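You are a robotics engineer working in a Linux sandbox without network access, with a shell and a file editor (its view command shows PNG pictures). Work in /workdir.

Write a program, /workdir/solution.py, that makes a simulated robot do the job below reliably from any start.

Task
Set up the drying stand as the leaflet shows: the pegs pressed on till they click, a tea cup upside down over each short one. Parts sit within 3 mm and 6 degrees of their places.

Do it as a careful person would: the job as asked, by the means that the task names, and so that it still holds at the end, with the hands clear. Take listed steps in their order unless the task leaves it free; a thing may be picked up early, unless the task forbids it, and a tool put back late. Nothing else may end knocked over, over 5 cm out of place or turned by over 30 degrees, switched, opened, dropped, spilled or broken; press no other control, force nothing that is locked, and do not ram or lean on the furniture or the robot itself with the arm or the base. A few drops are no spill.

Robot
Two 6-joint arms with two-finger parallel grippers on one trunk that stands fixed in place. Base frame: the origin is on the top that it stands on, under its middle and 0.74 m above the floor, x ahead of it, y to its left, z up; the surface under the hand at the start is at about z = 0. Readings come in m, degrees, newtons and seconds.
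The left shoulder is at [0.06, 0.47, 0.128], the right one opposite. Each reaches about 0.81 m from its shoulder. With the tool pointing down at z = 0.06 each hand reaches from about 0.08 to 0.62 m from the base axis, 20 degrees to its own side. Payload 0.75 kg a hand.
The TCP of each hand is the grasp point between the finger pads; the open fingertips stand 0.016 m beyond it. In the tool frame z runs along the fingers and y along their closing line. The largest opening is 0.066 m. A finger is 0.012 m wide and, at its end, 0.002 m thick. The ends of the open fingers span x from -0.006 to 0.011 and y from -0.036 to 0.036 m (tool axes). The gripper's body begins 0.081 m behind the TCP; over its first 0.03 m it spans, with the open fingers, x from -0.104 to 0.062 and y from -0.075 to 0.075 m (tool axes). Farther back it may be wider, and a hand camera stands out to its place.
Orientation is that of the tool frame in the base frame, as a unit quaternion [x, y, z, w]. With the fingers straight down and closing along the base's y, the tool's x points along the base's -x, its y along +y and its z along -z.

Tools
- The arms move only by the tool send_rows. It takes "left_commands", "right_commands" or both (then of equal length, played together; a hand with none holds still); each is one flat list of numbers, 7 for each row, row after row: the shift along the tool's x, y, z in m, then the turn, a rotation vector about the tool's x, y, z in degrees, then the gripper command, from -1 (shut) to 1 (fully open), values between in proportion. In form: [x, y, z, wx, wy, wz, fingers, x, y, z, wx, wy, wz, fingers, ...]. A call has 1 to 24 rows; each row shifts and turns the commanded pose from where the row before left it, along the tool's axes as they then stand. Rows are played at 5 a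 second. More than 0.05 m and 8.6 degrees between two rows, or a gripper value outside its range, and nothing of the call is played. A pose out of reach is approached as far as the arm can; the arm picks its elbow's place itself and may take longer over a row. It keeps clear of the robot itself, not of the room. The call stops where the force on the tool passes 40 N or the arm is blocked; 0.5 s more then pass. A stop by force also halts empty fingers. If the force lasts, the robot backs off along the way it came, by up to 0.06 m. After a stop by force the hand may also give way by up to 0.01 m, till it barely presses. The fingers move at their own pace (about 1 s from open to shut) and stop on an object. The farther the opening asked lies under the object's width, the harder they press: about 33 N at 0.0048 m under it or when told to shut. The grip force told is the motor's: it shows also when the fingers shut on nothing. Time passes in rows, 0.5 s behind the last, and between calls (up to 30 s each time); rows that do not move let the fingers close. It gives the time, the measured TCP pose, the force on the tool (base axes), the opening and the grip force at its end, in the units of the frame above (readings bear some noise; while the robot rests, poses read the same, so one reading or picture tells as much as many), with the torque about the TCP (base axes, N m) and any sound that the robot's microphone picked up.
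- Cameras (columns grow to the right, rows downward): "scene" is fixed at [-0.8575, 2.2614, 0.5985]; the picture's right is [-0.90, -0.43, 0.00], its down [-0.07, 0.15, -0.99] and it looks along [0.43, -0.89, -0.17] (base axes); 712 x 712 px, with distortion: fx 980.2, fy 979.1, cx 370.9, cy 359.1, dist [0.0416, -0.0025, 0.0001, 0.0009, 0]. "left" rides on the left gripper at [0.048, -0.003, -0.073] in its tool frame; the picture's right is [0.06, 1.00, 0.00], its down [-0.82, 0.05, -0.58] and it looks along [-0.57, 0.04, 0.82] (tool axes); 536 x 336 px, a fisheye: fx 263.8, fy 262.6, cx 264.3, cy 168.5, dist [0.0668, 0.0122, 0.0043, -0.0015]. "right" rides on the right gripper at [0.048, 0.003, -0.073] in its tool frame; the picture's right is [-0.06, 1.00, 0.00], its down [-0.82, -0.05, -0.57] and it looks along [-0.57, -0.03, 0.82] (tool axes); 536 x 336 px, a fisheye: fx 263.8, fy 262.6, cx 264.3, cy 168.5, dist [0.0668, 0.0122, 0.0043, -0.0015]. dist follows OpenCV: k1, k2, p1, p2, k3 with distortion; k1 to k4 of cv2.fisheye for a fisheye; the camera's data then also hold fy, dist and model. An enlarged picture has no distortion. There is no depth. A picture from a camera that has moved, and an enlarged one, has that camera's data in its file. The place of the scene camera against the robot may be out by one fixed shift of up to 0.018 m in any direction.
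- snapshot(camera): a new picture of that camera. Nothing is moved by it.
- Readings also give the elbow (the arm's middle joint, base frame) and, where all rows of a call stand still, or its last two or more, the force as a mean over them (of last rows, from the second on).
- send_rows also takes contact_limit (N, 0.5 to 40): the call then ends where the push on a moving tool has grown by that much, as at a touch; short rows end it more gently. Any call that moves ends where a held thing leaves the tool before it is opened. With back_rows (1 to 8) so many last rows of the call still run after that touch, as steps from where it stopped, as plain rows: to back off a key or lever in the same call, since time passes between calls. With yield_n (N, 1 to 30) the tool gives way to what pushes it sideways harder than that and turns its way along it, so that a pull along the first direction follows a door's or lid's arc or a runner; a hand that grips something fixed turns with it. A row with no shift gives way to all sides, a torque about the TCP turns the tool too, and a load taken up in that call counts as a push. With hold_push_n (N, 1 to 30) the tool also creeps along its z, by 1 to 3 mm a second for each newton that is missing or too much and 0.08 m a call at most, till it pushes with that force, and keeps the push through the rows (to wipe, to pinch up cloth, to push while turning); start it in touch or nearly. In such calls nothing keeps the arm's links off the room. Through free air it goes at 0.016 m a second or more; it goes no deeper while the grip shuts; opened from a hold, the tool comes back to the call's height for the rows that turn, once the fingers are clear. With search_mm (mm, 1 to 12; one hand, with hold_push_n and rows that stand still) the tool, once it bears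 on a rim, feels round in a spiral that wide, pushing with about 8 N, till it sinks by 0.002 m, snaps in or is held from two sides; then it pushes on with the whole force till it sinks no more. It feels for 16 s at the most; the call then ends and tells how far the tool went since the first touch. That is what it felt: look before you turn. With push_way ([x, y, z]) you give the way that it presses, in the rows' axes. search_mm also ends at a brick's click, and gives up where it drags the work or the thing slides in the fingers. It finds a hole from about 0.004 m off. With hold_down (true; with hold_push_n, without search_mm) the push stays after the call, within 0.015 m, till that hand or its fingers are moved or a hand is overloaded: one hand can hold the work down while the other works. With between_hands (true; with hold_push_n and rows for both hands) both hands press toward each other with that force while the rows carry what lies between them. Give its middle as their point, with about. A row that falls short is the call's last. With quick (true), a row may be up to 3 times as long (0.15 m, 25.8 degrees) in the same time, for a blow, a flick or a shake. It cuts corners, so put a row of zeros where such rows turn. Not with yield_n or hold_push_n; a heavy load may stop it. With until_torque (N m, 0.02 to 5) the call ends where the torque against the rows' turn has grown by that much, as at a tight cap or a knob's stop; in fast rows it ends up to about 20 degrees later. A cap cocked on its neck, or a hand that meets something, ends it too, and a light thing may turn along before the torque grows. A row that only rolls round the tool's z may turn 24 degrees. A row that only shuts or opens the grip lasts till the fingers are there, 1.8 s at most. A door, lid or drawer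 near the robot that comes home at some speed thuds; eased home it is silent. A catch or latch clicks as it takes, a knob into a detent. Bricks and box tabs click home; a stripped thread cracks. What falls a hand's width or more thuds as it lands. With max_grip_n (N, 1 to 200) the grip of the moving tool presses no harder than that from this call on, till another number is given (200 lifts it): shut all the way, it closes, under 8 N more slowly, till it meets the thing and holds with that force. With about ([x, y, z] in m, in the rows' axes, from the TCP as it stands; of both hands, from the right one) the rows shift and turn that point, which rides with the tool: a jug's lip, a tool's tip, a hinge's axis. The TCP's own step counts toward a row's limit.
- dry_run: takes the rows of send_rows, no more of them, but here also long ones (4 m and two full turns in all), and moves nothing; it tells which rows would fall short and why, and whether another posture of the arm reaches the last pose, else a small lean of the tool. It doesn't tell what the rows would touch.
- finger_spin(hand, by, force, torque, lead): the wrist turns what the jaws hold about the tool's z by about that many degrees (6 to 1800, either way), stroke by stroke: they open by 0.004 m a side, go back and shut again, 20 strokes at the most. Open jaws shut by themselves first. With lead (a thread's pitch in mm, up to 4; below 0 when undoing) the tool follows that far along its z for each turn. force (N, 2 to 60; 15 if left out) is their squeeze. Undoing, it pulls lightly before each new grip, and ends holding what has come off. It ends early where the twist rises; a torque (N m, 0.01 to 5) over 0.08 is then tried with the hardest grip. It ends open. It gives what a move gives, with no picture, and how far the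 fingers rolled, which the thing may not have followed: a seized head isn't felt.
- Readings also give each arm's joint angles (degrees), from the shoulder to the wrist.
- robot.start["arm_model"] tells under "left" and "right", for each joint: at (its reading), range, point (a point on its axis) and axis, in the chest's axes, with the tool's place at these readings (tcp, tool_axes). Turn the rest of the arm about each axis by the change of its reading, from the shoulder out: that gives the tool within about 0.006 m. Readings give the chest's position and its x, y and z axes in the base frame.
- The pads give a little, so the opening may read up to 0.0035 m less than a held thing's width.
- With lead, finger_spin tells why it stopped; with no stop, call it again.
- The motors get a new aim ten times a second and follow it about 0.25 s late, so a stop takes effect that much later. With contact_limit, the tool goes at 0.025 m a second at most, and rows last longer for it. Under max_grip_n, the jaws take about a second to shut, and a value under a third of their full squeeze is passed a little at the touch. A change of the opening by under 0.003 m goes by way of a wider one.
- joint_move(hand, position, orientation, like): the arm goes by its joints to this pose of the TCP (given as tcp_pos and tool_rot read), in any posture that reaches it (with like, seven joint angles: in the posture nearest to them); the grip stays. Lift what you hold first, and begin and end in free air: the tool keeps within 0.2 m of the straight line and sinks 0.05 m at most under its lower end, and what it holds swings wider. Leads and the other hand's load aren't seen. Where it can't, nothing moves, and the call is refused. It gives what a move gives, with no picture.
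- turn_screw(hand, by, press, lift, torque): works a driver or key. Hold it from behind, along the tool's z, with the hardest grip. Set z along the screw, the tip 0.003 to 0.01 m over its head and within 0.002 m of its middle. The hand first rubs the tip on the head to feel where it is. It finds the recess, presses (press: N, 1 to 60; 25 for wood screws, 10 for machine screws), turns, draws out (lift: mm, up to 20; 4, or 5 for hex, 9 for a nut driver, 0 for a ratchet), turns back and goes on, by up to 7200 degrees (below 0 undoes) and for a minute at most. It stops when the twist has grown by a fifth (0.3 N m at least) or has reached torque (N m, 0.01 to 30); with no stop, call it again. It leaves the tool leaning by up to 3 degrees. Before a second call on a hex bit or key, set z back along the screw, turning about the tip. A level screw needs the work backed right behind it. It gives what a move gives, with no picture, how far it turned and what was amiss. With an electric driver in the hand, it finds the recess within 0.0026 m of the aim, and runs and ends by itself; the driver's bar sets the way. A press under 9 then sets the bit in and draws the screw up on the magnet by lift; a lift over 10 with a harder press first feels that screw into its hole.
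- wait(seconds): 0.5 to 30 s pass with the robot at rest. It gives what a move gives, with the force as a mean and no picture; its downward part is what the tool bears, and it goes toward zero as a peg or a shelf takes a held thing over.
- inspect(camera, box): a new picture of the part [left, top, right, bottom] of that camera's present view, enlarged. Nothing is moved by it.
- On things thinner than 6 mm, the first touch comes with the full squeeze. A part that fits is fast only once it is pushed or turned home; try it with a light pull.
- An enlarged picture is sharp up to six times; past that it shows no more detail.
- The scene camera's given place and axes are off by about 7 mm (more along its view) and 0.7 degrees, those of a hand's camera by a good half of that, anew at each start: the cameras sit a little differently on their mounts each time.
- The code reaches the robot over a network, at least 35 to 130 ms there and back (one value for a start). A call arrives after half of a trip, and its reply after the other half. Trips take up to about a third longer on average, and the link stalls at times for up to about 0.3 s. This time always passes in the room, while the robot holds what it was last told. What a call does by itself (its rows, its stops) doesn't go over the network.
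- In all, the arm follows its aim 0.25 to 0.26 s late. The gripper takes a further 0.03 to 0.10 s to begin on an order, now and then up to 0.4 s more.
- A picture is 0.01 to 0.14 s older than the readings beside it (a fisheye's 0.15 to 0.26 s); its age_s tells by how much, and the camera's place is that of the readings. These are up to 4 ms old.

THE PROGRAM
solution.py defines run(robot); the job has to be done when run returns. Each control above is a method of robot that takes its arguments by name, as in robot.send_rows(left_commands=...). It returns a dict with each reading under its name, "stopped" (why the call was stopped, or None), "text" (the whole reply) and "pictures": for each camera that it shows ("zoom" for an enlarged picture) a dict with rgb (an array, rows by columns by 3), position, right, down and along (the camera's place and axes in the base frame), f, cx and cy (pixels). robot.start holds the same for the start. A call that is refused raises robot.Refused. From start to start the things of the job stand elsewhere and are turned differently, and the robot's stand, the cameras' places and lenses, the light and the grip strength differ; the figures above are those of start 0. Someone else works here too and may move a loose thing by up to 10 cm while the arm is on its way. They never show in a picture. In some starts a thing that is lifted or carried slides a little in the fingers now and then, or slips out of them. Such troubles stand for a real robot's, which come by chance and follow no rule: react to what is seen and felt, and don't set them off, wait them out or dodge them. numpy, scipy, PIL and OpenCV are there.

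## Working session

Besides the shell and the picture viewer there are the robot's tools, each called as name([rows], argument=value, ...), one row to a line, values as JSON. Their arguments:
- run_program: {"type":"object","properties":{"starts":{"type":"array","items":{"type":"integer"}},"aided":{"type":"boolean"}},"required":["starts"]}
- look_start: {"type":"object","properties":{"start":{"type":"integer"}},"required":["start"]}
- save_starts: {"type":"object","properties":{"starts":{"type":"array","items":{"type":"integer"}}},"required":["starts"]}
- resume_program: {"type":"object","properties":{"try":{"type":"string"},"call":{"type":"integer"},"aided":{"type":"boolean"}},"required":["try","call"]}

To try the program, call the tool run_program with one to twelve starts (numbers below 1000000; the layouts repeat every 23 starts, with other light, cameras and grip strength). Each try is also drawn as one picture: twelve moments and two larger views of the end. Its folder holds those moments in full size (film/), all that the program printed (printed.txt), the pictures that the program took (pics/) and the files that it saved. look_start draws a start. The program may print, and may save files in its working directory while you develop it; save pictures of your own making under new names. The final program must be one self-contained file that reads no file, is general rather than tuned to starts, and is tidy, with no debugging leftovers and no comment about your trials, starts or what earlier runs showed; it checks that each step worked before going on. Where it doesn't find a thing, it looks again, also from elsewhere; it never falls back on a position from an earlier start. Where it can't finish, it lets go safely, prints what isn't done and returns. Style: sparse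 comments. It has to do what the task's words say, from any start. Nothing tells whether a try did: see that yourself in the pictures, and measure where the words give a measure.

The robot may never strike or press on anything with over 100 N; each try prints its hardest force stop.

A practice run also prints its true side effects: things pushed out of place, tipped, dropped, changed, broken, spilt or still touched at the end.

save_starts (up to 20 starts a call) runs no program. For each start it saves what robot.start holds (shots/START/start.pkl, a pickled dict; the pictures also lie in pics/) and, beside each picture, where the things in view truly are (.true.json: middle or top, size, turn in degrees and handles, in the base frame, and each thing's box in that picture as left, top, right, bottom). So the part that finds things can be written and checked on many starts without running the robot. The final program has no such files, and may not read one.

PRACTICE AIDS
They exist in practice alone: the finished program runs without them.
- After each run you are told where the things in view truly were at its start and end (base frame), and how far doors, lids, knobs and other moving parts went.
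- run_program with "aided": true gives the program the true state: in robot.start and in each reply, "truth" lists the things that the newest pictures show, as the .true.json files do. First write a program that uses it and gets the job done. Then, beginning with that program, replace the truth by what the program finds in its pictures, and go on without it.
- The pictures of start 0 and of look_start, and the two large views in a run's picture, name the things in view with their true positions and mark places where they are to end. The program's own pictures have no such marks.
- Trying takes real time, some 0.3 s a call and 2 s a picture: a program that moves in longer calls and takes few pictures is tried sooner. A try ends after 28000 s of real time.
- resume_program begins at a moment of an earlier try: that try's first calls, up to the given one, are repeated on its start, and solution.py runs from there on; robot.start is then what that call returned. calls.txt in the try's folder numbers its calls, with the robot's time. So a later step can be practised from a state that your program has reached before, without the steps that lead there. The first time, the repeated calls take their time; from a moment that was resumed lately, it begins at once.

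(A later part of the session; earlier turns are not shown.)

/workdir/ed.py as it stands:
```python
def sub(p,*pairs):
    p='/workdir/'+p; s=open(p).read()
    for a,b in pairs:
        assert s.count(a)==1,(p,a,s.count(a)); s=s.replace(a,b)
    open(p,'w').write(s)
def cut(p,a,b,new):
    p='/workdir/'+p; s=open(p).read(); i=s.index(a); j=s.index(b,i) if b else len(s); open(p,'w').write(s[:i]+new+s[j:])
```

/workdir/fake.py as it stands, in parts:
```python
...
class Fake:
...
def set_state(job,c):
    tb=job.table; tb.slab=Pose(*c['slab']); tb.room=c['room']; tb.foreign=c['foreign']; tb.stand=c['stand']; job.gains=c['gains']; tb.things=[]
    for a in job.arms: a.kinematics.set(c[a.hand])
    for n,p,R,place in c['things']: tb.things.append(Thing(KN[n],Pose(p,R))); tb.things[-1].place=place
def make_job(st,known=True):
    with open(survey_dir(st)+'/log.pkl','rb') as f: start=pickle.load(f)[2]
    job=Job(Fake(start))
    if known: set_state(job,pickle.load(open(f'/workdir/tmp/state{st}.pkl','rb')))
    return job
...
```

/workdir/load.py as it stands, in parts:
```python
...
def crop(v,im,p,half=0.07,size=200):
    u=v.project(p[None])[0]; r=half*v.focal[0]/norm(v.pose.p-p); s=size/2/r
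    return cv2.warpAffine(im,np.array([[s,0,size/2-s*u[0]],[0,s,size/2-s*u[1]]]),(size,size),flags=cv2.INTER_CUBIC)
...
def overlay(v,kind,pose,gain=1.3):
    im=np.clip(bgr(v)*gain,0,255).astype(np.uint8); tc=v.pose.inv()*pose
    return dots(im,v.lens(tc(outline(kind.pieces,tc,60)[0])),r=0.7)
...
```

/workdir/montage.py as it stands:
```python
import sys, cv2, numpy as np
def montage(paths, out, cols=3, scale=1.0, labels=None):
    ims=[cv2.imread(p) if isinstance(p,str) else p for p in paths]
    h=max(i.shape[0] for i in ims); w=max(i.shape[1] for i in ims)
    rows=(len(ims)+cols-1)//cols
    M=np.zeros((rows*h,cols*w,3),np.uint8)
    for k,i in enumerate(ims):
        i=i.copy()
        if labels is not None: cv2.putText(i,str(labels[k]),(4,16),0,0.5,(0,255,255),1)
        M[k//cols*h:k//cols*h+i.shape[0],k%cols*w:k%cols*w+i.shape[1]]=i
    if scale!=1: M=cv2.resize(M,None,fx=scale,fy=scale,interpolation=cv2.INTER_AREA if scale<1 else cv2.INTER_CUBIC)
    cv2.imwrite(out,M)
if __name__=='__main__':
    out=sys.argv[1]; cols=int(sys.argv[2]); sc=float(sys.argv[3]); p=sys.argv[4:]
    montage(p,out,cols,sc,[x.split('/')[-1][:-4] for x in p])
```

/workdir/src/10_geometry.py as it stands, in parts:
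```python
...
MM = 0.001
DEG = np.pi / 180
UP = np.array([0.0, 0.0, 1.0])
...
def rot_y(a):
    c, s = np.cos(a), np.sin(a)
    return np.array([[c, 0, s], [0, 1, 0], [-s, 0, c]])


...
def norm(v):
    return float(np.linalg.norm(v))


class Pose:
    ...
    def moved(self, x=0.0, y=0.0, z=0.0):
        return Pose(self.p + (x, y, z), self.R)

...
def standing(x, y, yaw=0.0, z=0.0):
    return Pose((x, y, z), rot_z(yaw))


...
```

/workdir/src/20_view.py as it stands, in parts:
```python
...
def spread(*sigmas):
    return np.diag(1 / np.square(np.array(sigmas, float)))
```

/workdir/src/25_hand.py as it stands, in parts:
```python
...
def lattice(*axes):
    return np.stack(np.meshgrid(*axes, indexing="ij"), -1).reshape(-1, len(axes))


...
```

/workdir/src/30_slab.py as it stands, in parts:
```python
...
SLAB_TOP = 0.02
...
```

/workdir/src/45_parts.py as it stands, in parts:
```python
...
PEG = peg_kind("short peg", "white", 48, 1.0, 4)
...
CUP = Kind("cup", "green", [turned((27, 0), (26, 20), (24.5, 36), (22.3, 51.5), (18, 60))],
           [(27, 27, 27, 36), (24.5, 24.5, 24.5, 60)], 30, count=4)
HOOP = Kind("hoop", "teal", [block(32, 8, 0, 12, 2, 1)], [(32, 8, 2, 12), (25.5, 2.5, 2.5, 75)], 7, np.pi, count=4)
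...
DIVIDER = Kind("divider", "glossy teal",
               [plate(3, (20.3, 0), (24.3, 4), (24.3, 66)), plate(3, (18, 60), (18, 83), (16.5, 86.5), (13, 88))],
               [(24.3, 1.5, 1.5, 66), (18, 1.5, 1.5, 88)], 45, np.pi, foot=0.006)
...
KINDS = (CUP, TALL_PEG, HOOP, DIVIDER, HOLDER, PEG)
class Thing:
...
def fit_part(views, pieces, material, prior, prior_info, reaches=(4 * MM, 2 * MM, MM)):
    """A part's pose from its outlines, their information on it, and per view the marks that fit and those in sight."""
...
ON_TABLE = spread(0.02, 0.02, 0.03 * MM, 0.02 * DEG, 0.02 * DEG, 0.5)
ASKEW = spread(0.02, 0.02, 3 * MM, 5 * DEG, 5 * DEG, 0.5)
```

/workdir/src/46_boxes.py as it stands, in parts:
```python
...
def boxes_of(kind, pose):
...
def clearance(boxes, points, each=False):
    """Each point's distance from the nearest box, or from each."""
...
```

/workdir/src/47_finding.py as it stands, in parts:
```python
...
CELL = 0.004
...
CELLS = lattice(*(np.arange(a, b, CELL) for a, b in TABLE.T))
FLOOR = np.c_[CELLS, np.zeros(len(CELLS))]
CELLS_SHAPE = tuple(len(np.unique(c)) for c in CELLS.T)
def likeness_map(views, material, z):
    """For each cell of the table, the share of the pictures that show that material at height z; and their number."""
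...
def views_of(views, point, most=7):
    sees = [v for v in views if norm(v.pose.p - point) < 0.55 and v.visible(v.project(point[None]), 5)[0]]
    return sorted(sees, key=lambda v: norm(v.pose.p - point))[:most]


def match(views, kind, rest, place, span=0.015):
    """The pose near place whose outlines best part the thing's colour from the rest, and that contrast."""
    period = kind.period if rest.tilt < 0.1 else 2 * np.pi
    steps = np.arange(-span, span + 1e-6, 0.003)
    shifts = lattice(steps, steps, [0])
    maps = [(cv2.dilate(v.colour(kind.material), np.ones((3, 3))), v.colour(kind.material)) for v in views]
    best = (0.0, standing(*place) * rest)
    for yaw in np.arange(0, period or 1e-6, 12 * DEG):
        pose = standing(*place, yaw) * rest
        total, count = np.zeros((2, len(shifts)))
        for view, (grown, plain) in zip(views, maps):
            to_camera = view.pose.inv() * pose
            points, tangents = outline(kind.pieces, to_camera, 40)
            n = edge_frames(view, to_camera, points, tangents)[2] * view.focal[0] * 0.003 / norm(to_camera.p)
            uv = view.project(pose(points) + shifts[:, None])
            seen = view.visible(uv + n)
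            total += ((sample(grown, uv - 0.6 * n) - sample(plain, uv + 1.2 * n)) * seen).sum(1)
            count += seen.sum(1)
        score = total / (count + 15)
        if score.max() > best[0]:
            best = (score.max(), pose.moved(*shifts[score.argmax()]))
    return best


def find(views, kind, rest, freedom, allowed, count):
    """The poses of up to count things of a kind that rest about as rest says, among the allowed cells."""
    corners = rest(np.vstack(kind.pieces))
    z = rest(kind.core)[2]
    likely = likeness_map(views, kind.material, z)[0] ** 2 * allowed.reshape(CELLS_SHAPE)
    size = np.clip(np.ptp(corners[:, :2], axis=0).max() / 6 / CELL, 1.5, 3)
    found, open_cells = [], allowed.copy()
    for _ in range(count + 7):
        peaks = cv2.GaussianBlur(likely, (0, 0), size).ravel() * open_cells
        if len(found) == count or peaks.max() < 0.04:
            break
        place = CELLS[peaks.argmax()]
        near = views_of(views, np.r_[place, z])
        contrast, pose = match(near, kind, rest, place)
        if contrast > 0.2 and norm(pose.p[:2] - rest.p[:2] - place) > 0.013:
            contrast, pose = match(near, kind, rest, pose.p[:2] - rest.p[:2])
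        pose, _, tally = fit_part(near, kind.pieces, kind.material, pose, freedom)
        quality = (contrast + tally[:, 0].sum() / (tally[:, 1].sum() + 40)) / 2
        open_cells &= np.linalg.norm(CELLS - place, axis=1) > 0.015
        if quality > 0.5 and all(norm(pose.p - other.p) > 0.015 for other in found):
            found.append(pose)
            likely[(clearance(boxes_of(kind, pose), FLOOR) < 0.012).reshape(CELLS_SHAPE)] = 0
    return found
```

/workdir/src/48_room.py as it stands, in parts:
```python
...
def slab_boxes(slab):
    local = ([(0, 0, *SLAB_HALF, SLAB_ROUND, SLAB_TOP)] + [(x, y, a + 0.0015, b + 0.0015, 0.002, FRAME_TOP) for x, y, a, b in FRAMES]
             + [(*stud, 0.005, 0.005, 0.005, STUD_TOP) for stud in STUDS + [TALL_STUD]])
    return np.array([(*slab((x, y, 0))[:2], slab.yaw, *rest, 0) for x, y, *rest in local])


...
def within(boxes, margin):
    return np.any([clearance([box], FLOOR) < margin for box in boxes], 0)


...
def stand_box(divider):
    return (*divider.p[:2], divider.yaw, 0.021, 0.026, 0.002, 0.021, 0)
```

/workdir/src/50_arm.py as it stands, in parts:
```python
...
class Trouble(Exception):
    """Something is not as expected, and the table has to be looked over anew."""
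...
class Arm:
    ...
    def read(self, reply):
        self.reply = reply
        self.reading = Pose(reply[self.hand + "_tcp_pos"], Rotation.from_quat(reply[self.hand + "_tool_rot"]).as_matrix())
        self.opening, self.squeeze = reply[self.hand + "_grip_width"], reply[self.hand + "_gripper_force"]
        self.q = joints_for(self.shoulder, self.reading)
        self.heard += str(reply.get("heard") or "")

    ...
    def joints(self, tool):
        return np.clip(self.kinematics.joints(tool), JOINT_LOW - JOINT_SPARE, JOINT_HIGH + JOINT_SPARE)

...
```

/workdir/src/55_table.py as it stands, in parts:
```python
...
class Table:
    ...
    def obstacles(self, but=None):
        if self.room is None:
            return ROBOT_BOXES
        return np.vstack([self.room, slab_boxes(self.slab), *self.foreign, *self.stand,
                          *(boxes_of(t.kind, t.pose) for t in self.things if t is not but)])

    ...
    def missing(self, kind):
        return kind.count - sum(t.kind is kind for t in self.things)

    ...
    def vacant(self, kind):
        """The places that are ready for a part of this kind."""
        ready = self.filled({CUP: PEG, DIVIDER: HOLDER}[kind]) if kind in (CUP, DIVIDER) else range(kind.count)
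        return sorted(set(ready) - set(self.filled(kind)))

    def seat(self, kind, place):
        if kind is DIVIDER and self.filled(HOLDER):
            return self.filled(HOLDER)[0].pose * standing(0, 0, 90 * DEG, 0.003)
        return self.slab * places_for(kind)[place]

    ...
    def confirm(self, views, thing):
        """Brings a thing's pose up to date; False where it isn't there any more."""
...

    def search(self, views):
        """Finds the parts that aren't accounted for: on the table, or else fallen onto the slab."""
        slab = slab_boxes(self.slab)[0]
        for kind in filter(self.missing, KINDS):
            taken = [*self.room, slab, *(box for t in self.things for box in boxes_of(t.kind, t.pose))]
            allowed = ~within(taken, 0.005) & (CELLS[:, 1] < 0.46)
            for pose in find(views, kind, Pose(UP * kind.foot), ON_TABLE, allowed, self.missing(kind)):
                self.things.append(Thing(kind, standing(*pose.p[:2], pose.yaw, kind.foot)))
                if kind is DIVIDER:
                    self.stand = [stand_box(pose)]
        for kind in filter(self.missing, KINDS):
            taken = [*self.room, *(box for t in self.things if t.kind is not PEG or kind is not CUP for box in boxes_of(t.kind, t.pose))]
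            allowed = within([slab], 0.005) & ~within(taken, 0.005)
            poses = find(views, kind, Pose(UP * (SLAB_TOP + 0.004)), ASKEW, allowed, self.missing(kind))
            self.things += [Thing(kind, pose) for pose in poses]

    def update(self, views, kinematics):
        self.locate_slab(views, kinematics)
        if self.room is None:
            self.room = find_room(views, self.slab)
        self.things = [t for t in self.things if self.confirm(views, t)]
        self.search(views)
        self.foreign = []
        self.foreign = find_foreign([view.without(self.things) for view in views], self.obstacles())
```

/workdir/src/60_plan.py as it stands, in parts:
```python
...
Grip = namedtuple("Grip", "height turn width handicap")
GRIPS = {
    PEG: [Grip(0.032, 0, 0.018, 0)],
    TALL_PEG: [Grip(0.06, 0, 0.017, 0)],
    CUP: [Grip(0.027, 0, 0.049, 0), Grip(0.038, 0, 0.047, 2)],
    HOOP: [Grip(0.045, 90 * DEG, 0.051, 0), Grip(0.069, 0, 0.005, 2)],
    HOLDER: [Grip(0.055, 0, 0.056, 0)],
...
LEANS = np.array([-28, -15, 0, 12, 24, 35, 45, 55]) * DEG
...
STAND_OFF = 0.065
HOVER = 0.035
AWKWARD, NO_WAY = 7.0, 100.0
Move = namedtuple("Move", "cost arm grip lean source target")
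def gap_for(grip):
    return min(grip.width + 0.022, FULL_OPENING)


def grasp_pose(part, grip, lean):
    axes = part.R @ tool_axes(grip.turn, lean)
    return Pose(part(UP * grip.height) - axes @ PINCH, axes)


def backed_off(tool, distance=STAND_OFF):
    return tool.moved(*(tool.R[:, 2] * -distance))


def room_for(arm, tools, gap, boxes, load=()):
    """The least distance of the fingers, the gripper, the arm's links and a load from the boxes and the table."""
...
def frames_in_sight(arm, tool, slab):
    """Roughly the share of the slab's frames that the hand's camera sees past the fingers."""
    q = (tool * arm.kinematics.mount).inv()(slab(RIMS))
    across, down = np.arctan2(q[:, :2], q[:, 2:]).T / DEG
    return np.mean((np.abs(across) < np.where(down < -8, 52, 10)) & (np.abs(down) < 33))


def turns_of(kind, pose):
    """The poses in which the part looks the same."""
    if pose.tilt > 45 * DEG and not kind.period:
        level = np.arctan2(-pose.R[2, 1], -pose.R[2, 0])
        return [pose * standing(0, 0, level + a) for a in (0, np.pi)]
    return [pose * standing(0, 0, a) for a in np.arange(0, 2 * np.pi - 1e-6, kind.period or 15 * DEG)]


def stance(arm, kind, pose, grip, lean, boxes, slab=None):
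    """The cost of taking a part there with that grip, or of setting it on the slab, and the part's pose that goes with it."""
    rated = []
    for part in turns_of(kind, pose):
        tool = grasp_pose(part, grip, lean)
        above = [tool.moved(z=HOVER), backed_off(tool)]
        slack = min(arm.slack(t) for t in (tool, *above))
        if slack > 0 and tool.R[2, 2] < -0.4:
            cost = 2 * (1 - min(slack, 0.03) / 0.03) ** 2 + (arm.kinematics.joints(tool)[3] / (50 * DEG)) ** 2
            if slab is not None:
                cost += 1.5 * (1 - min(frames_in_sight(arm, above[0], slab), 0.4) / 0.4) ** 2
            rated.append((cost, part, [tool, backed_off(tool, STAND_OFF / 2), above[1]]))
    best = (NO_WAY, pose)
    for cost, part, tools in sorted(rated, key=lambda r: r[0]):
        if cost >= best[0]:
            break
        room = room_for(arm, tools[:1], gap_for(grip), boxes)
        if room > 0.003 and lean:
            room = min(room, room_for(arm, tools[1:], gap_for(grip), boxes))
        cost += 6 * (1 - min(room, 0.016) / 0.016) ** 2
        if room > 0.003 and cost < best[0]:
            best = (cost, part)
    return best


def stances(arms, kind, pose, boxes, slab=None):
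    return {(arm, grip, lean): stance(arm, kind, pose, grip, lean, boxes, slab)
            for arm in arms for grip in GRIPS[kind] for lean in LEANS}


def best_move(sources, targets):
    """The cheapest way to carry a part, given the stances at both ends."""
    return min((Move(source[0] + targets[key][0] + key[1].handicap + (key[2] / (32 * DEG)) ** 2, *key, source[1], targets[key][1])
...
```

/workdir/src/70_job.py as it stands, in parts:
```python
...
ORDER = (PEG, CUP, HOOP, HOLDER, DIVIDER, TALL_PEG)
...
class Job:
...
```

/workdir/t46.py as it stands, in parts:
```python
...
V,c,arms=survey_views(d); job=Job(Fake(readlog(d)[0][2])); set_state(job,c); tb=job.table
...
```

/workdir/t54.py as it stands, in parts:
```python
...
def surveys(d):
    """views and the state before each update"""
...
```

```bash
cd /workdir; export OMP_NUM_THREADS=1 OPENBLAS_NUM_THREADS=1; cat load.py; cat ed.py; cat src/30_slab.py | head -40; time python t54.py
```

```text
import glob, pickle, os, sys, time, json
for _f in sorted(glob.glob('/workdir/src/*.py')): exec(compile(open(_f).read(),_f,'exec'))
from montage import montage
np.set_printoptions(precision=3,suppress=True,linewidth=170)
SH={'left':np.array([0.06,0.47,0.128]),'right':np.array([0.06,-0.47,0.128])}
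def bgr(v): return np.clip(v.rgb[...,::-1],0,255).astype(np.uint8).copy()
def dots(im,uv,col=(0,0,255),r=0.8):
    for u in uv:
        if np.all(np.abs(u)<5000): cv2.circle(im,tuple(np.round(u*16).astype(int)),int(r*16),col,-1,cv2.LINE_AA,4)
    return im
MO={'left':Pose([0.04769,-0.00333,-0.07374],rot(np.radians([-28.039,-26.5,83.698]))),'right':Pose([0.04785,0.00287,-0.07302],rot(np.radians([-26.84,-28.573,90.281])))}
def readlog(path):
    out=[]
    with open(path if path.endswith('.pkl') else path+'/log.pkl','rb') as f:
        while True:
            try: out.append(pickle.load(f))
            except (EOFError,pickle.UnpicklingError): return out
class Stub:
    def __init__(s,start): s.start=start
def survey_dir(st): return sorted(glob.glob(f'/workdir/runs/00[89]_start{st}')+glob.glob(f'/workdir/runs/010_start{st}'))[0]
def load_survey(st,cal=True):
    L=readlog(survey_dir(st)); arms={h:Arm(Stub(L[0][2]),h) for h in HANDS}; K={h:arms[h].kinematics for h in HANDS}
    pics=[(kw['camera'],r['pictures'][kw['camera']]) for n,kw,r in L if n=='snapshot']
    gains={h:white_balance([p for g,p in pics if g==h]) for h in HANDS}
    slab=None
    if cal:
        c=pickle.load(open(f'/workdir/tmp/cal{st}.pkl','rb')); slab=Pose(*c['slab'])
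        for h in HANDS: K[h].set(c[h])
    views=[HandView(p,gains[h],h,K[h],K[h].joints_of(p),0.066) for h,p in pics]
    return arms,K,views,gains,slab,L
def load_found(st):
    KN={k.name:k for k in KINDS}
    return [(KN[n],Pose(p,R)) for n,p,R in pickle.load(open(f'/workdir/tmp/found{st}.pkl','rb'))]
def crop(v,im,p,half=0.07,size=200):
    u=v.project(p[None])[0]; r=half*v.focal[0]/norm(v.pose.p-p); s=size/2/r
    return cv2.warpAffine(im,np.array([[s,0,size/2-s*u[0]],[0,s,size/2-s*u[1]]]),(size,size),flags=cv2.INTER_CUBIC)
def reading(r,h): return Pose(r[h+'_tcp_pos'],Rotation.from_quat(r[h+'_tool_rot']).as_matrix())
def moves_of(L):
    cmd={}; q={h:joints_for(SH[h],reading(L[0][2],h)) for h in HANDS}; out=[]
    for i,(n,kw,r) in enumerate(L):
        if isinstance(r,str): continue
        if n=='joint_move':
            h=kw['hand']; cmd[h]=Pose(kw['position'],Rotation.from_quat(kw['orientation']).as_matrix()); q[h]=joints_for(SH[h],reading(r,h))
        if n=='send_rows':
            h='left' if 'left_commands' in kw else 'right'; A=[joints_for(SH[h],cmd[h])]
            for row in np.reshape(kw[h+'_commands'],(-1,7)):
                cmd[h]=cmd[h]*Pose(row[:3],rot(row[3:6]*DEG)); A.append(joints_for(SH[h],cmd[h]))
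            q1=joints_for(SH[h],reading(r,h))
            out.append(dict(i=i,h=h,A=np.array(A),q0=q[h],q1=q1,stop=r['stopped'],r=r)); q[h]=q1
            if r['stopped']: cmd[h]=reading(r,h)
    return out
def levers(q):
    t,P,_=chain(np.zeros(3),np.r_[0,q[1:]]); return P[2][0],P[3][0]-P[2][0],t.p[0]-P[3][0]
KN={k.name:k for k in KINDS}
def load_run(d):
    """records with their views"""
    st=int(d.split('start')[-1]); L=readlog(d); arms={h:Arm(Stub(L[0][2]),h) for h in HANDS}
    if os.path.exists(d+'/state.pkl'): c=pickle.load(open(d+'/state.pkl','rb')); gains=c['gains']
    else: c=pickle.load(open(f'/workdir/tmp/cal{st}.pkl','rb')); gains=pickle.load(open(f'/workdir/tmp/gains{st}.pkl','rb'))
    for h in HANDS: arms[h].kinematics.set(c[h])
    pics=[(kw['camera'],r['pictures'][kw['camera']]) for n,kw,r in L if n=='snapshot']
    Q=np.array([arms[h].kinematics.joints_of(p) for h,p in pics]); out=[]
    for name,kind,pose,h,q,opening in readlog(d+'/rec.pkl'):
        i=np.abs(Q-q).sum(1).argmin(); out.append((name,KN[kind],Pose(*pose),HandView(pics[i][1],gains[h],h,arms[h].kinematics,q,opening)))
    return out,Pose(*c['slab'])
def overlay(v,kind,pose,gain=1.3):
    im=np.clip(bgr(v)*gain,0,255).astype(np.uint8); tc=v.pose.inv()*pose
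    return dots(im,v.lens(tc(outline(kind.pieces,tc,60)[0])),r=0.7)
def load_fits(d):
    """single-view fits of a run with their views"""
    L=readlog(d); arms={h:Arm(Stub(L[0][2]),h) for h in HANDS}; c=pickle.load(open(d+'/state.pkl','rb'))
    for h in HANDS: arms[h].kinematics.set(c[h])
    pics=[(kw['camera'],r['pictures'][kw['camera']]) for n,kw,r in L if n=='snapshot']
    Q=np.array([arms[h].kinematics.joints_of(p) for h,p in pics]); out=[]
    for material,pieces,prior,pose,tally,h,q,opening in readlog(d+'/rec.pkl'):
        i=np.abs(Q-q).sum(1).argmin()
        out.append(dict(material=material,pieces=pieces,prior=Pose(*prior),pose=Pose(*pose),tally=tally[0],pic=i,view=lambda i=i,h=h,q=q,o=opening:HandView(pics[i][1],c['gains'][h],h,arms[h].kinematics,q,o)))
    return out,c
def draw_fit(f,scale=1,gain=1.3,which=('prior','pose')):
    v=f['view'](); im=cv2.resize(np.clip(bgr(v)*gain,0,255).astype(np.uint8),None,fx=scale,fy=scale,interpolation=cv2.INTER_CUBIC)
    for k,col in zip(which[::-1],((0,0,255),(255,0,0))):
        tc=v.pose.inv()*f[k]; dots(im,(v.lens(tc(outline(f['pieces'],tc,70)[0]))+0.5)*scale-0.5,col,r=0.9)
    return im
def sub(p,*pairs):
    p='/workdir/'+p; s=open(p).read()
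    for a,b in pairs:
        assert s.count(a)==1,(p,a,s.count(a)); s=s.replace(a,b)
    open(p,'w').write(s)
def cut(p,a,b,new):
    p='/workdir/'+p; s=open(p).read(); i=s.index(a); j=s.index(b,i) if b else len(s); open(p,'w').write(s[:i]+new+s[j:])
# ------------------------------------------------------------------ the slab

SLAB_HALF = (0.09, 0.16)
SLAB_TOP = 0.02
SLAB_ROUND = 0.003
FRAME_TOP = 0.0277
STUD_TOP = 0.032
STUDS = [(0.048, 0.117 - 0.078 * i) for i in range(4)]
TALL_STUD = (-0.042, -0.122)
HOOP_FRAMES = [(-0.042, 0.128 - 0.036 * i) for i in range(4)]
HOLDER_FRAME = (-0.042, -0.046)
FRAMES = [(*c, 0.035, 0.011) for c in HOOP_FRAMES] + [(*HOLDER_FRAME, 0.038, 0.031)]


def rectangle(x, y, a, b, z, step, inset):
    """Points along a rectangle's sides and their outward normals."""
    points, normals = [], []
    for s in (1, -1):
        for t in np.linspace(inset - a, a - inset, 2 + int(2 * (a - inset) / step)):
            points.append((x + t, y + s * b, z))
            normals.append((0, s, 0))
        for t in np.linspace(inset - b, b - inset, 2 + int(2 * (b - inset) / step)):
            points.append((x + s * a, y + t, z))
            normals.append((s, 0, 0))
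    return np.array(points), np.array(normals, float)


RIMS, RIM_NORMALS = (np.vstack(v) for v in zip(*(rectangle(*f, FRAME_TOP, 0.007, 0.007) for f in FRAMES)))
EDGES, EDGE_NORMALS = rectangle(0, 0, *np.subtract(SLAB_HALF, SLAB_ROUND), 0.015, 0.006, 0.008)


def spot_slab(view):
    """A rough pose of the slab from the pattern of its white frames, and how well it matches."""
    cell = 0.002
    xs, ys = np.arange(0.1, 0.7, cell), np.arange(-0.55, 0.3, cell)
    grid = np.stack(np.broadcast_arrays(xs[:, None], ys[None], FRAME_TOP), -1)
    uv = view.project(grid)
    seen = view.visible(uv)
    gray = sample(view.colour("gray"), uv)
    stone = cv2.blur(sample(view.colour("stone"), uv) * seen, (11, 11))
016_start80 [(111.9, 24), (512.9, 37), (792.6, 37), (998.8, 37), (1366.7, 37)]
017_start92 [(113.2, 24), (552.6, 37), (765.7, 24), (1334.2, 37), (1542.5, 37)]
017_start93 [(111.5, 24), (521.4, 24), (654.3, 24), (1095.4, 24)]
real	0m2.874s
user	0m2.283s
sys	0m0.536s
```

View /workdir/tmp/a.png

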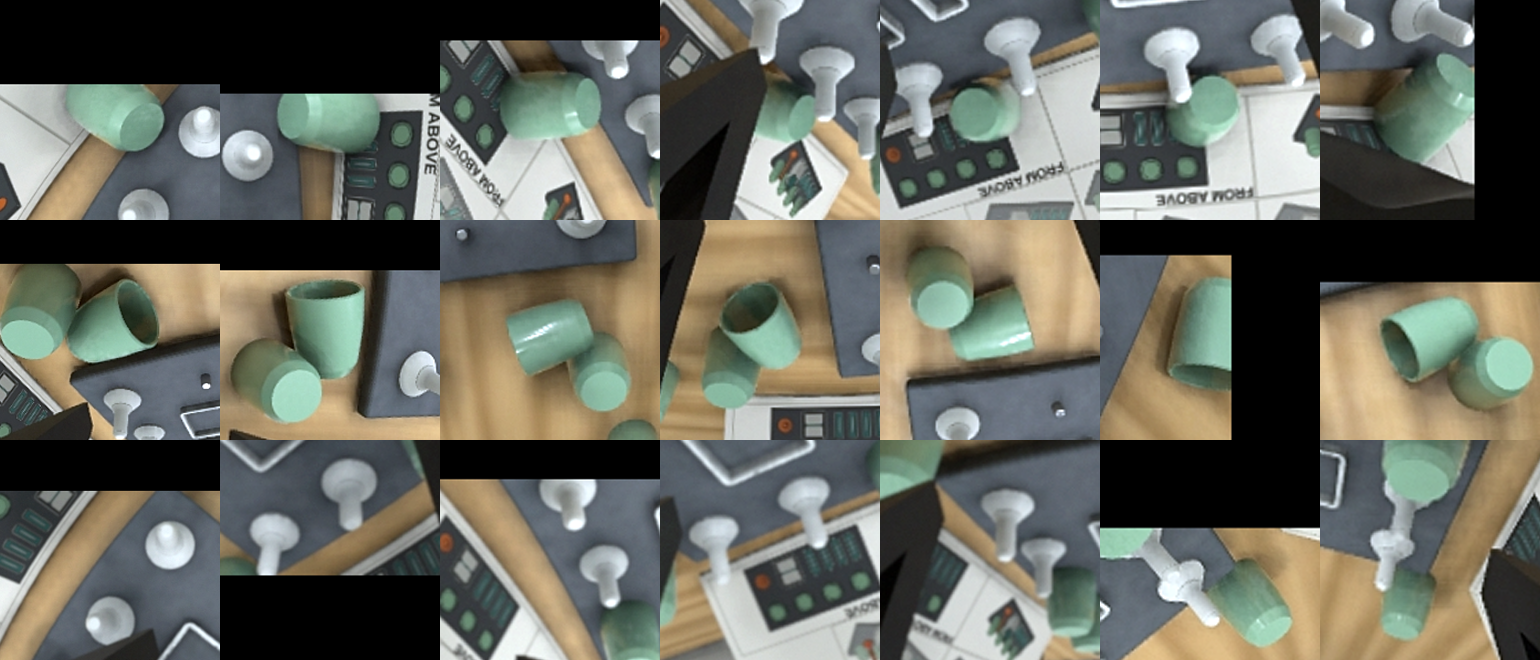

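```bash
cd /workdir; cp -r src tmp/src_017; cat > tmp/e1.py <<'EOF'
from ed import *
sub('src/45_parts.py',
('''ASKEW = spread(0.02, 0.02, 3 * MM, 5 * DEG, 5 * DEG, 0.5)
''','''ASKEW = spread(0.02, 0.02, 3 * MM, 5 * DEG, 5 * DEG, 0.5)
TUMBLED = spread(0.02, 0.02, 8 * MM, 15 * DEG, 15 * DEG, 15 * DEG)
LYING, TOPPLED = 94 * DEG, 20 * DEG


def tipped(kind, tilt, level=0.0):
    """A part tilted toward x, with its core over the origin and its lowest point at that level."""
    R = rot_y(tilt)
    return Pose((-R[0] @ kind.core, 0, level - (np.vstack(kind.pieces) @ R[2]).min()), R)


def rests_of(kind, level):
    """How a part may have come to rest on the table or on the slab, and how freely it may differ from that."""
    rests = [(Pose(UP * (level + 0.004)), ASKEW) if level else (Pose(UP * kind.foot), ON_TABLE)]
    if kind is CUP:
        rests += [(tipped(kind, tilt * DEG, level), TUMBLED) for tilt in (94, 180, 50, 25, 72, 122, 150)]
    return rests
'''))
sub('src/47_finding.py',
('period = kind.period if rest.tilt < 0.1 else 2 * np.pi','period = kind.period if np.sin(rest.tilt) < 0.1 else 2 * np.pi'))
cut('src/47_finding.py','def find(',None,'''def examine(views, kind, rests, place):
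    """The pose near place that suits the pictures best, of those in which a part may rest, and how well it does."""
    best = (0.0, None)
    for rest, freedom in rests:
        contrast, pose = match(views, kind, rest, place)
        if contrast > 0.2 and norm(pose(kind.core)[:2] - place) > 0.013:
            contrast, pose = match(views, kind, rest, pose(kind.core)[:2])
        for _ in range(3 if freedom is TUMBLED else 1):
            pose, _, tally = fit_part(views, kind.pieces, kind.material, pose, freedom)
        quality = (contrast + tally[:, 0].sum() / (tally[:, 1].sum() + 40)) / 2 - 0.05 * (freedom is TUMBLED)
        if DBG: print('   ',kind.name,np.round(place,3),'%.0f: c %.2f q %.2f'%(rest.tilt/DEG,contrast,quality),np.round(pose(kind.core),3),'%.0f'%(pose.tilt/DEG))
        if quality > best[0]:
            best = (quality, pose)
        if best[0] > 0.72:
            break
    return best


DBG = False
def find(views, kind, level, allowed, known):
    """The poses of the parts of a kind, other than the known ones, that rest at a level among the allowed cells."""
    rests, z = rests_of(kind, level), level + kind.foot + kind.core[2]
    likely = likeness_map(views, kind.material, z)[0] ** 2 * allowed.reshape(CELLS_SHAPE)
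    size = np.clip(kind.boxes[0, 0] / 3 / CELL, 1.5, 3)
    found, open_cells, count = [], allowed.copy(), kind.count - len(known)
    for _ in range(count + 7):
        peaks = cv2.GaussianBlur(likely, (0, 0), size).ravel() * open_cells
        if len(found) == count or peaks.max() < 0.04:
            break
        place = CELLS[peaks.argmax()]
        quality, pose = examine(views_of(views, np.r_[place, z]), kind, rests, place)
        open_cells &= np.linalg.norm(CELLS - place, axis=1) > 0.015
        if quality > 0.5 and all(norm(pose(kind.core) - other(kind.core)) > 0.015 for other in found + known):
            found.append(pose)
            likely[(clearance(boxes_of(kind, pose), FLOOR) < 0.012).reshape(CELLS_SHAPE)] = 0
    return found
''')
cut('src/55_table.py','    def search(','    def update(','''    def search(self, views):
        """Finds the parts that aren't accounted for: on the table, or else fallen onto the slab."""
        on_slab = within(slab_boxes(self.slab)[:1], 0.005)
        for level, area in ((0.0, ~on_slab & (CELLS[:, 1] < 0.46)), (SLAB_TOP, on_slab)):
            for kind in filter(self.missing, KINDS):
                solid = [t for t in self.things if not (kind is CUP and t.kind is PEG and t.place is not None)]
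                taken = within([*self.room, *(box for t in solid for box in boxes_of(t.kind, t.pose))], 0.005)
                for pose in find(views, kind, level, area & ~taken, [t.pose for t in self.things if t.kind is kind]):
                    self.things.append(Thing(kind, pose))
                    if kind is DIVIDER and not level:
                        self.stand = [stand_box(pose)]

''')
EOF
python tmp/e1.py 2>&1 || PYTHONPATH=. python tmp/e1.py; cat t32.py; cat t46.py
cat > t55.py <<'EOF'
exec(open('t54.py').read().split("if __name__=='__main__':\n  rows")[0])
DBG=True
rows=[]
for a in sys.argv[1:]:
    d,k=a.split(':'); S,start=surveys('runs/'+d); V,st,t,n=S[int(k)]; V=V()[:24]
    job=Job(Fake(start)); set_state(job,st); tb=job.table
    tb.things=[t for t in tb.things if tb.confirm(V,t)]; old=list(tb.things)
    print(a,[(k.name,tb.missing(k)) for k in KINDS if tb.missing(k)]); t0=time.process_time(); tb.search(V); print('%.1f s'%(time.process_time()-t0))
    for th in tb.things:
        if th not in old:
            p=th.pose(th.kind.core); print('NEW',th.kind.name,p,th.pose.tilt/DEG)
            ims=[crop(v,overlay(v,th.kind,th.pose),p,0.07,size=220) for v in views_of(V,p)]
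            rows.append(np.hstack(ims+[ims[0]*0]*(7-len(ims))))
cv2.imwrite('tmp/a.png',np.vstack(rows))
EOF
export OMP_NUM_THREADS=1 OPENBLAS_NUM_THREADS=1; python t55.py 016_start80:1 017_start92:1 017_start92:3
```

```text
exec(open('load.py').read())
cv2.setNumThreads(1)
import resource
for st in map(int,sys.argv[1:]):
    arms,K,views,gains,slab,L=load_survey(st,False); del L; t=time.process_time()
    tb=Table(); tb.update(views,K); t1=time.process_time()
    old=load_found(st); d=[min([norm(p.p-t.pose.p) for t in tb.things if t.kind is k]+[1]) for k,p in old]
    print(st,len(tb.things),'%.1f mm'%(1e3*max(d)),len(tb.foreign),'%.0fs'%(t1-t),resource.getrusage(0).ru_maxrss//1000,'MB',flush=True)
    pickle.dump(dict(gains=gains,slab=(tb.slab.p,tb.slab.R),room=tb.room,foreign=tb.foreign,stand=tb.stand,things=[(t.kind.name,t.pose.p,t.pose.R,t.place) for t in tb.things],**{h:K[h].errors for h in HANDS}),open(f'tmp/state{st}.pkl','wb'))
exec(open('fake.py').read().split("if __name__")[0])
exec(open('t42.py').read().split("if __name__")[0].split('\n',1)[1])
d=sys.argv[1]
V,c,arms=survey_views(d); job=Job(Fake(readlog(d)[0][2])); set_state(job,c); tb=job.table
print([(t.kind.name,t.place) for t in tb.things])
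n=len(tb.things); tb.search(V); tb.foreign=[]; tb.foreign=find_foreign([v.without(tb.things) for v in V],tb.obstacles())
print(d,[(t.kind.name,t.pose.p.round(4),t.pose(t.kind.core).round(4),round(t.pose.tilt/DEG,1)) for t in tb.things[n:]],len(tb.foreign))
ims=[]
for t in tb.things[n:]:
    for v in views_of(V,t.pose(t.kind.core)): ims.append(crop(v,overlay(v,t.kind,t.pose),t.pose(t.kind.core),size=240))
    print(tb.confirm(V,t))
    thing,m,place=plan(job.arms,tb,t.kind); print(m.arm.hand,m.cost,m.lean/DEG,place)
cv2.imwrite('tmp/a.png',np.hstack(ims))
016_start80:1 [('cup', 1)]
    cup [ 0.496 -0.212] 0: c 0.28 q 0.24 [ 0.485 -0.213  0.03 ] 0
    cup [ 0.496 -0.212] 94: c 0.43 q 0.35 [ 0.497 -0.206  0.027] 97
    cup [ 0.496 -0.212] 180: c 0.32 q 0.26 [ 0.49  -0.214  0.021] 174
    cup [ 0.496 -0.212] 50: c 0.60 q 0.68 [ 0.495 -0.213  0.036] 64
    cup [ 0.496 -0.212] 25: c 0.34 q 0.28 [ 0.501 -0.214  0.038] 49
    cup [ 0.496 -0.212] 72: c 0.80 q 0.78 [ 0.495 -0.213  0.036] 64
3.8 s
NEW cup [ 0.495 -0.213  0.036] 64.00740032741501
017_start92:1 [('cup', 1)]
    cup [ 0.416 -0.356] 0: c 0.36 q 0.32 [ 0.399 -0.365  0.03 ] 0
    cup [ 0.416 -0.356] 94: c 0.71 q 0.69 [ 0.406 -0.362  0.022] 96
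    cup [ 0.416 -0.356] 180: c 0.29 q 0.21 [ 0.394 -0.366  0.025] 173
    cup [ 0.416 -0.356] 50: c 0.40 q 0.34 [ 0.405 -0.366  0.031] 58
    cup [ 0.416 -0.356] 25: c 0.41 q 0.33 [ 0.401 -0.366  0.041] 18
    cup [ 0.416 -0.356] 72: c 0.39 q 0.33 [ 0.404 -0.36   0.03 ] 72
    cup [ 0.416 -0.356] 122: c 0.45 q 0.56 [ 0.406 -0.362  0.022] 97
    cup [ 0.416 -0.356] 150: c 0.32 q 0.25 [ 0.412 -0.359  0.03 ] 142
4.3 s
NEW cup [ 0.406 -0.362  0.022] 95.56395184216461
017_start92:3 [('cup', 1)]
    cup [ 0.42 -0.36] 0: c 0.32 q 0.26 [ 0.411 -0.36   0.03 ] 0
    cup [ 0.42 -0.36] 94: c 0.90 q 0.86 [ 0.406 -0.362  0.022] 95
1.3 s
NEW cup [ 0.406 -0.362  0.022] 95.44194365963482
```

View /workdir/tmp/a.png

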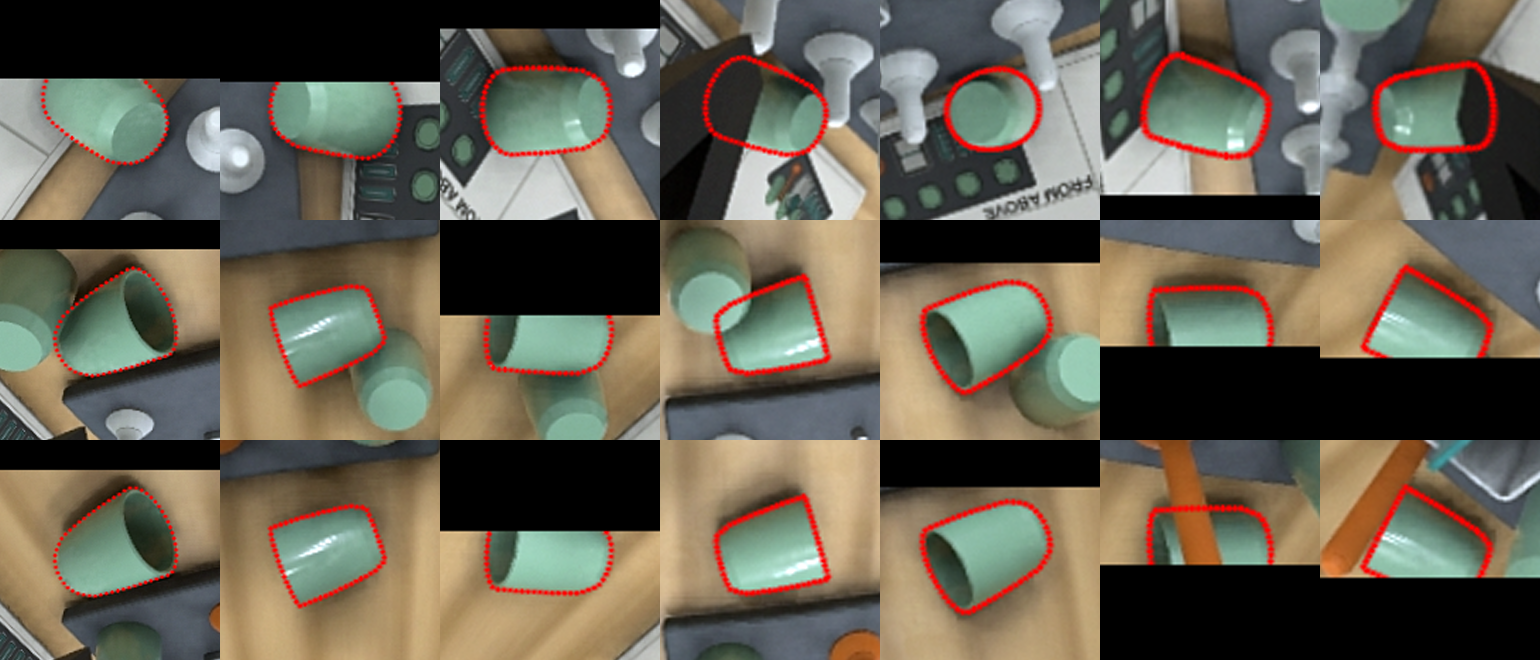

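```bash
cd /workdir; cat > tmp/e2.py <<'EOF'
from ed import *
sub('src/45_parts.py',('LYING, TOPPLED = 94 * DEG, 20 * DEG','LYING, TOPPLED = 95 * DEG, 20 * DEG'),('(94, 180, 50, 25, 72, 122, 150)','(95, 180, 72, 50, 25, 122, 150)'))
cut('src/60_plan.py','def turns_of(',None,'''def turns_of(kind, pose):
    """The poses in which the part looks the same, and its y axis is about level."""
    start = np.arctan2(-pose.R[2, 1], -pose.R[2, 0]) if pose.tilt > TOPPLED and not kind.period else 0
    turns = [pose * standing(0, 0, start + a) for a in np.arange(0, 2 * np.pi - 1e-6, kind.period or 15 * DEG)]
    return [turn for turn in turns if kind.period or abs(turn.R[2, 1]) < 0.35]


def stance(arm, grip, lean, turns, boxes, slab=None):
    """The cost of taking a part, or setting it down, with that grip in the best of these poses; and that pose."""
    rated = []
    for part in turns:
        tool = grasp_pose(part, grip, lean)
        slant = np.arccos(np.clip(-tool.R[2, 2], -1, 1))
        above = [tool.moved(z=HOVER), backed_off(tool)]
        slack = slant < MOST_SLANT and min(arm.slack(t) for t in (tool, *above))
        if slack > 0:
            cost = (2 * (1 - min(slack, 0.03) / 0.03) ** 2 + (arm.kinematics.joints(tool)[3] / (50 * DEG)) ** 2
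                    + (slant / (45 * DEG)) ** 2 + grip.handicap)
            if slab is not None:
                cost += 1.5 * (1 - min(frames_in_sight(arm, above[0], slab), 0.4) / 0.4) ** 2 + 2 * grip.handicap
            rated.append((cost, part, [tool, backed_off(tool, STAND_OFF / 2), above[1]]))
    best = (NO_WAY, None)
    for cost, part, tools in sorted(rated, key=lambda r: r[0]):
        if cost >= best[0]:
            break
        room = room_for(arm, tools[:1], gap_for(grip), boxes)
        if room > 0.003 and tools[0].R[2, 2] > -0.999:
            room = min(room, room_for(arm, tools[1:], gap_for(grip), boxes))
        cost += 6 * (1 - min(room, 0.016) / 0.016) ** 2
        if room > 0.003 and cost < best[0]:
            best = (cost, part)
    return best


def stances(arms, kind, pose, boxes, slab=None, leans=LEANS):
    turns = turns_of(kind, pose)
    return {(arm, grip, lean): stance(arm, grip, lean, turns, boxes, slab) for arm in arms for grip in GRIPS[kind] for lean in leans}


def cheapest(moves):
    return min(moves, key=lambda move: move.cost, default=Move(NO_WAY, *[None] * 5))


def best_move(sources, targets):
    """The cheapest way to carry a part, given the stances at both ends."""
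    return cheapest(Move(source[0] + targets[key][0], *key, source[1], targets[key][1]) for key, source in sources.items())


def free_spots(boxes, count=6):
    """Spots on the table, within easy reach, with room all round."""
    spots = lattice(np.arange(0.16, 0.5, 0.02), np.arange(-0.5, 0.3, 0.02), [0.005])
    room, found = np.minimum(clearance(boxes, spots), 0.1) - 0.05 * np.linalg.norm(spots - (0.25, -0.05, 0), axis=1), []
    while len(found) < count and room.max() > 0.035:
        found.append(spots[room.argmax(), :2])
        room[np.linalg.norm(spots[:, :2] - found[-1], axis=1) < 0.1] = 0
    return found


def best_relay(arms, thing, targets, boxes):
    """The cheapest move to a free spot on the table, counting the way on from there."""
    if thing.kind is CUP and thing.pose.tilt > TOPPLED:
        return best_righting(arms, thing.pose, boxes)
    sources, moves = stances(arms, thing.kind, thing.pose, boxes), []
    for spot in free_spots(boxes):
        for yaw in np.arange(0, thing.kind.period or 1e-6, 45 * DEG):
            there = stances(arms, thing.kind, standing(*spot, yaw), boxes)
            move = best_move(sources, there)
            moves.append(move._replace(cost=move.cost + (best_move(there, targets).cost if targets else 0)))
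    return cheapest(moves)


def best_righting(arms, pose, boxes):
    """A move that sets a toppled cup on its rim, or so nearly that it rocks upright; else one that lays it ready for that."""
    sources = stances(arms, CUP, pose, boxes, leans=np.arange(-210, 211, 10) * DEG)
    sources = {key: source for key, source in sources.items() if source[0] < NO_WAY}
    spots = [standing(*spot, yaw) for spot in free_spots(boxes) for yaw in np.arange(0, 360, 30) * DEG]
    best = cheapest([])
    for tilt, handicap in ((0, 0), (16 * DEG, 2), (LYING, 10)):
        if best.cost > handicap + 3:
            turns = [spot * rest for rest in {tipped(CUP, tilt), tipped(CUP, -tilt)} for spot in spots]
            if tilt == LYING:
                turns = [t for t in turns if min(stances(arms, CUP, t, boxes, leans=[-65 * DEG, 65 * DEG]).values(), key=lambda s: s[0])[0] < 3]
            move = best_move(sources, {key: stance(*key, turns, boxes) for key in sources})
            best = cheapest([best, move._replace(cost=move.cost + handicap)])
    return best


def plan(arms, table, kind):
    """The next part of a kind to take, how, and its place; no place where it is only to be set down elsewhere."""
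    loose, places = table.loose(kind), table.vacant(kind)
    count = min(len(loose), len(places))
    on_slab = [t for t in loose if clearance(slab_boxes(table.slab)[:1], t.pose(kind.core)[None] * (1, 1, 0))[0] < 0.02]
    boxes = table.obstacles(loose[0] if len(loose) == 1 else next(iter(on_slab), None))
    sources = [stances(arms, kind, t.pose, table.obstacles(t)) for t in loose]
    targets = [stances(arms, kind, table.seat(kind, place), boxes, table.slab) for place in places[:count]]
    moves = [[best_move(s, t) for t in targets] for s in sources]
    order = min(permutations(range(len(loose))),
                key=lambda order: sum(moves[i][j].cost * (1 if j else 1.5) for j, i in enumerate(order[:count])))
    for i in sorted(order, key=lambda i: loose[i] not in on_slab):
        thing, move = loose[i], moves[i][0]
        if move.cost > AWKWARD and kind is not DIVIDER:
            relay = best_relay(arms, thing, targets[0], table.obstacles(thing))
            if relay.cost + AWKWARD / 2 < min(move.cost, NO_WAY):
                return thing, relay, None
        if move.cost < NO_WAY:
            return thing, move, places[0]
    others = [t for t in table.things if t.place is None and t is not thing and t.kind is not DIVIDER]
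    for other in sorted(others, key=lambda t: norm(t.pose.p - thing.pose.p))[:2]:
        relay = best_relay(arms, other, None, table.obstacles())
        if relay.cost < NO_WAY and norm(other.pose.p - thing.pose.p) < 0.15:
            return other, relay, None
    raise Trouble("there is no way to take the " + kind.name)
''')
sub('src/60_plan.py',
('Grip(0.038, 0, 0.047, 2)','Grip(0.038, 0, 0.047, 1)'),('Grip(0.069, 0, 0.005, 2)','Grip(0.069, 0, 0.005, 1)'),
('PINCH = ','MOST_SLANT = 62 * DEG\nPINCH = '))
EOF
PYTHONPATH=. python tmp/e2.py; export OMP_NUM_THREADS=1 OPENBLAS_NUM_THREADS=1
(python fake.py 0 1 2 3 4 5 6 7 8 9 10 11 > tmp/f1.txt 2>&1 &  python fake.py 12 13 14 15 16 17 18 19 20 21 22 > tmp/f2.txt 2>&1; wait); cut -d'|' -f2 tmp/f1.txt tmp/f2.txt
```

```text
  r0 r0 r0 r0 r0 r0 r0 r0 l3 l1 l1 RELAY-l3 r0 r0 r0 r0 26 s
  l1 r0 r0 r0 r1 r0 r0 r0 l2 l1 l0 RELAY-l6 l0 r0 r6 r0 27 s
  l1 r0 r0 r0 r1 r0 r0 r0 l2 l1 l0 l0 r1 r7 r0 27 s
  l0 r0 r0 r1 r1 r0 r0 r0 l1 l0 l0 l3 r0 l8 r0 22 s
  r0 r0 r0 r0 r0 r0 r0 r2 l4 l1 l1 l0 r0 r5 r0 22 s
  r0 r0 r0 r0 r0 r0 r0 r0 l4 l2 l1 l0 r0 r3 r0 22 s
  l0 l0 r0 r0 r3 r1 r1 r0 l0 l0 l0 l1 r0 l1 r0 23 s
  l4 r0 r0 r0 r0 r0 r0 r0 r4 l3 l3 l1 r0 r0 r0 23 s
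  l0 r0 r0 r0 r3 r0 r0 r0 l1 l0 l0 l0 r2 r2 r0 24 s
  l0 r0 r0 r0 r1 r0 r0 r0 l1 l0 l0 l0 r0 r1 r0 28 s
  l1 r0 r0 r0 r1 r0 r0 r1 r0 l1 l1 l0 r0 r2 r0 24 s
  r0 r0 r0 r0 r0 r0 r0 r0 r0 r6 l3 RELAY-l2 r0 r0 r4 r0 22 s
  l0 l3 r0 r0 r1 r0 r0 r0 l2 l0 l0 RELAY-l3 l0 r0 l5 r0 28 s
  r0 r0 r0 r0 r0 r0 r0 r0 r1 r2 l2 l1 r0 r0 r0 26 s
  r0 r0 r0 r2 r0 r0 r0 r0 r0 r2 r0 l3 r0 r0 r0 25 s
  l0 r0 r0 r0 r2 r0 r0 r0 l0 l0 l0 l2 r0 l3 r0 22 s
  l0 r0 r0 r0 r0 r0 r0 r0 l2 l1 l0 l0 r2 r0 r0 24 s
  l0 r0 r0 r0 r2 r0 r0 r0 l1 l0 l0 l7 r0 r3 r0 22 s
  l0 r0 r0 r0 r1 r0 r0 r0 l1 l0 l0 l0 r1 l4 r0 24 s
  l0 r0 r0 r1 r2 r0 r0 r0 l1 l0 l0 l1 r0 l4 r0 26 s
  l2 r0 r0 r0 r0 r0 r0 r0 l5 l1 l1 l1 r0 r3 r0 22 s
  r0 r0 r0 r0 r1 r0 r0 r0 r0 l3 l3 l0 r0 r5 r0 26 s
  l1 r0 r0 r0 r1 r0 r0 r0 l2 l1 l3 l5 r0 r0 r0 21 s
```

```bash
cd /workdir; export OMP_NUM_THREADS=1 OPENBLAS_NUM_THREADS=1
cat > t56.py <<'EOF'
exec(open('fake.py').read().split("if __name__")[0])
for st in map(int,sys.argv[1:]):
    job=make_job(st); o='%d:'%st
    for kind in ORDER[:3]:
        while job.table.vacant(kind):
            thing,m,place=plan(job.arms,job.table,kind)
            if kind is HOOP or m.grip.handicap:
                o+=' %s%s%s%.1f%s'%('' if place is not None else 'RELAY-',kind.name[0],m.arm.hand[0],m.cost,'T' if m.grip.handicap else '')
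                if m.grip.handicap and place is not None:
                    tb=job.table; r=best_relay(job.arms,thing,stances(job.arms,kind,tb.seat(kind,place),tb.obstacles(thing),tb.slab),tb.obstacles(thing)); o+='(relay %.1f)'%r.cost
            thing.place=place; thing.pose=m.target
    print(o,flush=True)
EOF
(python t56.py 0 1 2 3 4 5 6 7 8 9 10 11 > tmp/f1.txt 2>&1 &  python t56.py 12 13 14 15 16 17 18 19 20 21 22 > tmp/f2.txt 2>&1; wait); cat tmp/f1.txt tmp/f2.txt; grep -h "PLAN hoop" runs/01[67]_start*/trace.txt | awk '{print $9}' | sort | uniq -c; grep -c "MISSED hoop" runs/01[567]_start*/trace.txt | grep -v ":0"
```

```text
0: hl3.2 hl1.2 hl1.0 RELAY-hl3.4T hr0.0
1: hl2.2 hl0.9 hl0.4 RELAY-hl6.0T hl0.2
2: hl2.3 hl0.7 hl0.5 hl0.2
3: hl1.4 hl0.4 hl0.2 hl3.0
4: hl3.7 hl1.2 hl0.7 hl0.1
5: hl4.4 hl1.7 hl1.5 hl0.3
6: hl0.2 hl0.1 hl0.0 hl1.2
7: hr3.9 hl3.0 hl2.8 hl1.0
8: hl1.1 hl0.3 hl0.2 hl0.0
9: hl1.5 hl0.4 hl0.2 hl0.2
10: hr0.0 hl1.2 hl0.5 hl0.3
11: hr0.2 hr5.9 hl2.7 RELAY-hl2.5T hr0.0
12: hl1.6 hl0.2 hl0.3 RELAY-hl2.9T hl0.0
13: hr1.1 hr2.1 hl2.2 hl0.8
14: hr0.2 hr1.9 hr0.2 hl2.7
15: hl0.4 hl0.2 hl0.0 hl1.9
16: hl1.7 hl0.8 hl0.4 hl0.2
17: hl1.3 hl0.3 hl0.3 hl6.6T(relay 2.6)
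18: hl0.8 hl0.2 hl0.2 hl0.0
19: hl0.8 hl0.2 hl0.2 hl0.7
20: hl5.4 hl1.3 hl1.1 hl0.9
21: hr0.4 hl2.8 hl3.2 hl0.3
22: hl2.1 hl0.9 hl3.1 hl5.3
      9 0
     91 90
runs/015_start47/trace.txt:1
runs/015_start54/trace.txt:1
runs/015_start63/trace.txt:2
runs/016_start72/trace.txt:1
runs/016_start76/trace.txt:1
runs/016_start77/trace.txt:3
runs/016_start78/trace.txt:6
runs/016_start80/trace.txt:7
runs/016_start81/trace.txt:7
runs/017_start100/trace.txt:1
runs/017_start86/trace.txt:1
runs/017_start89/trace.txt:3
runs/017_start90/trace.txt:1
runs/017_start92/trace.txt:1
runs/017_start93/trace.txt:7
```

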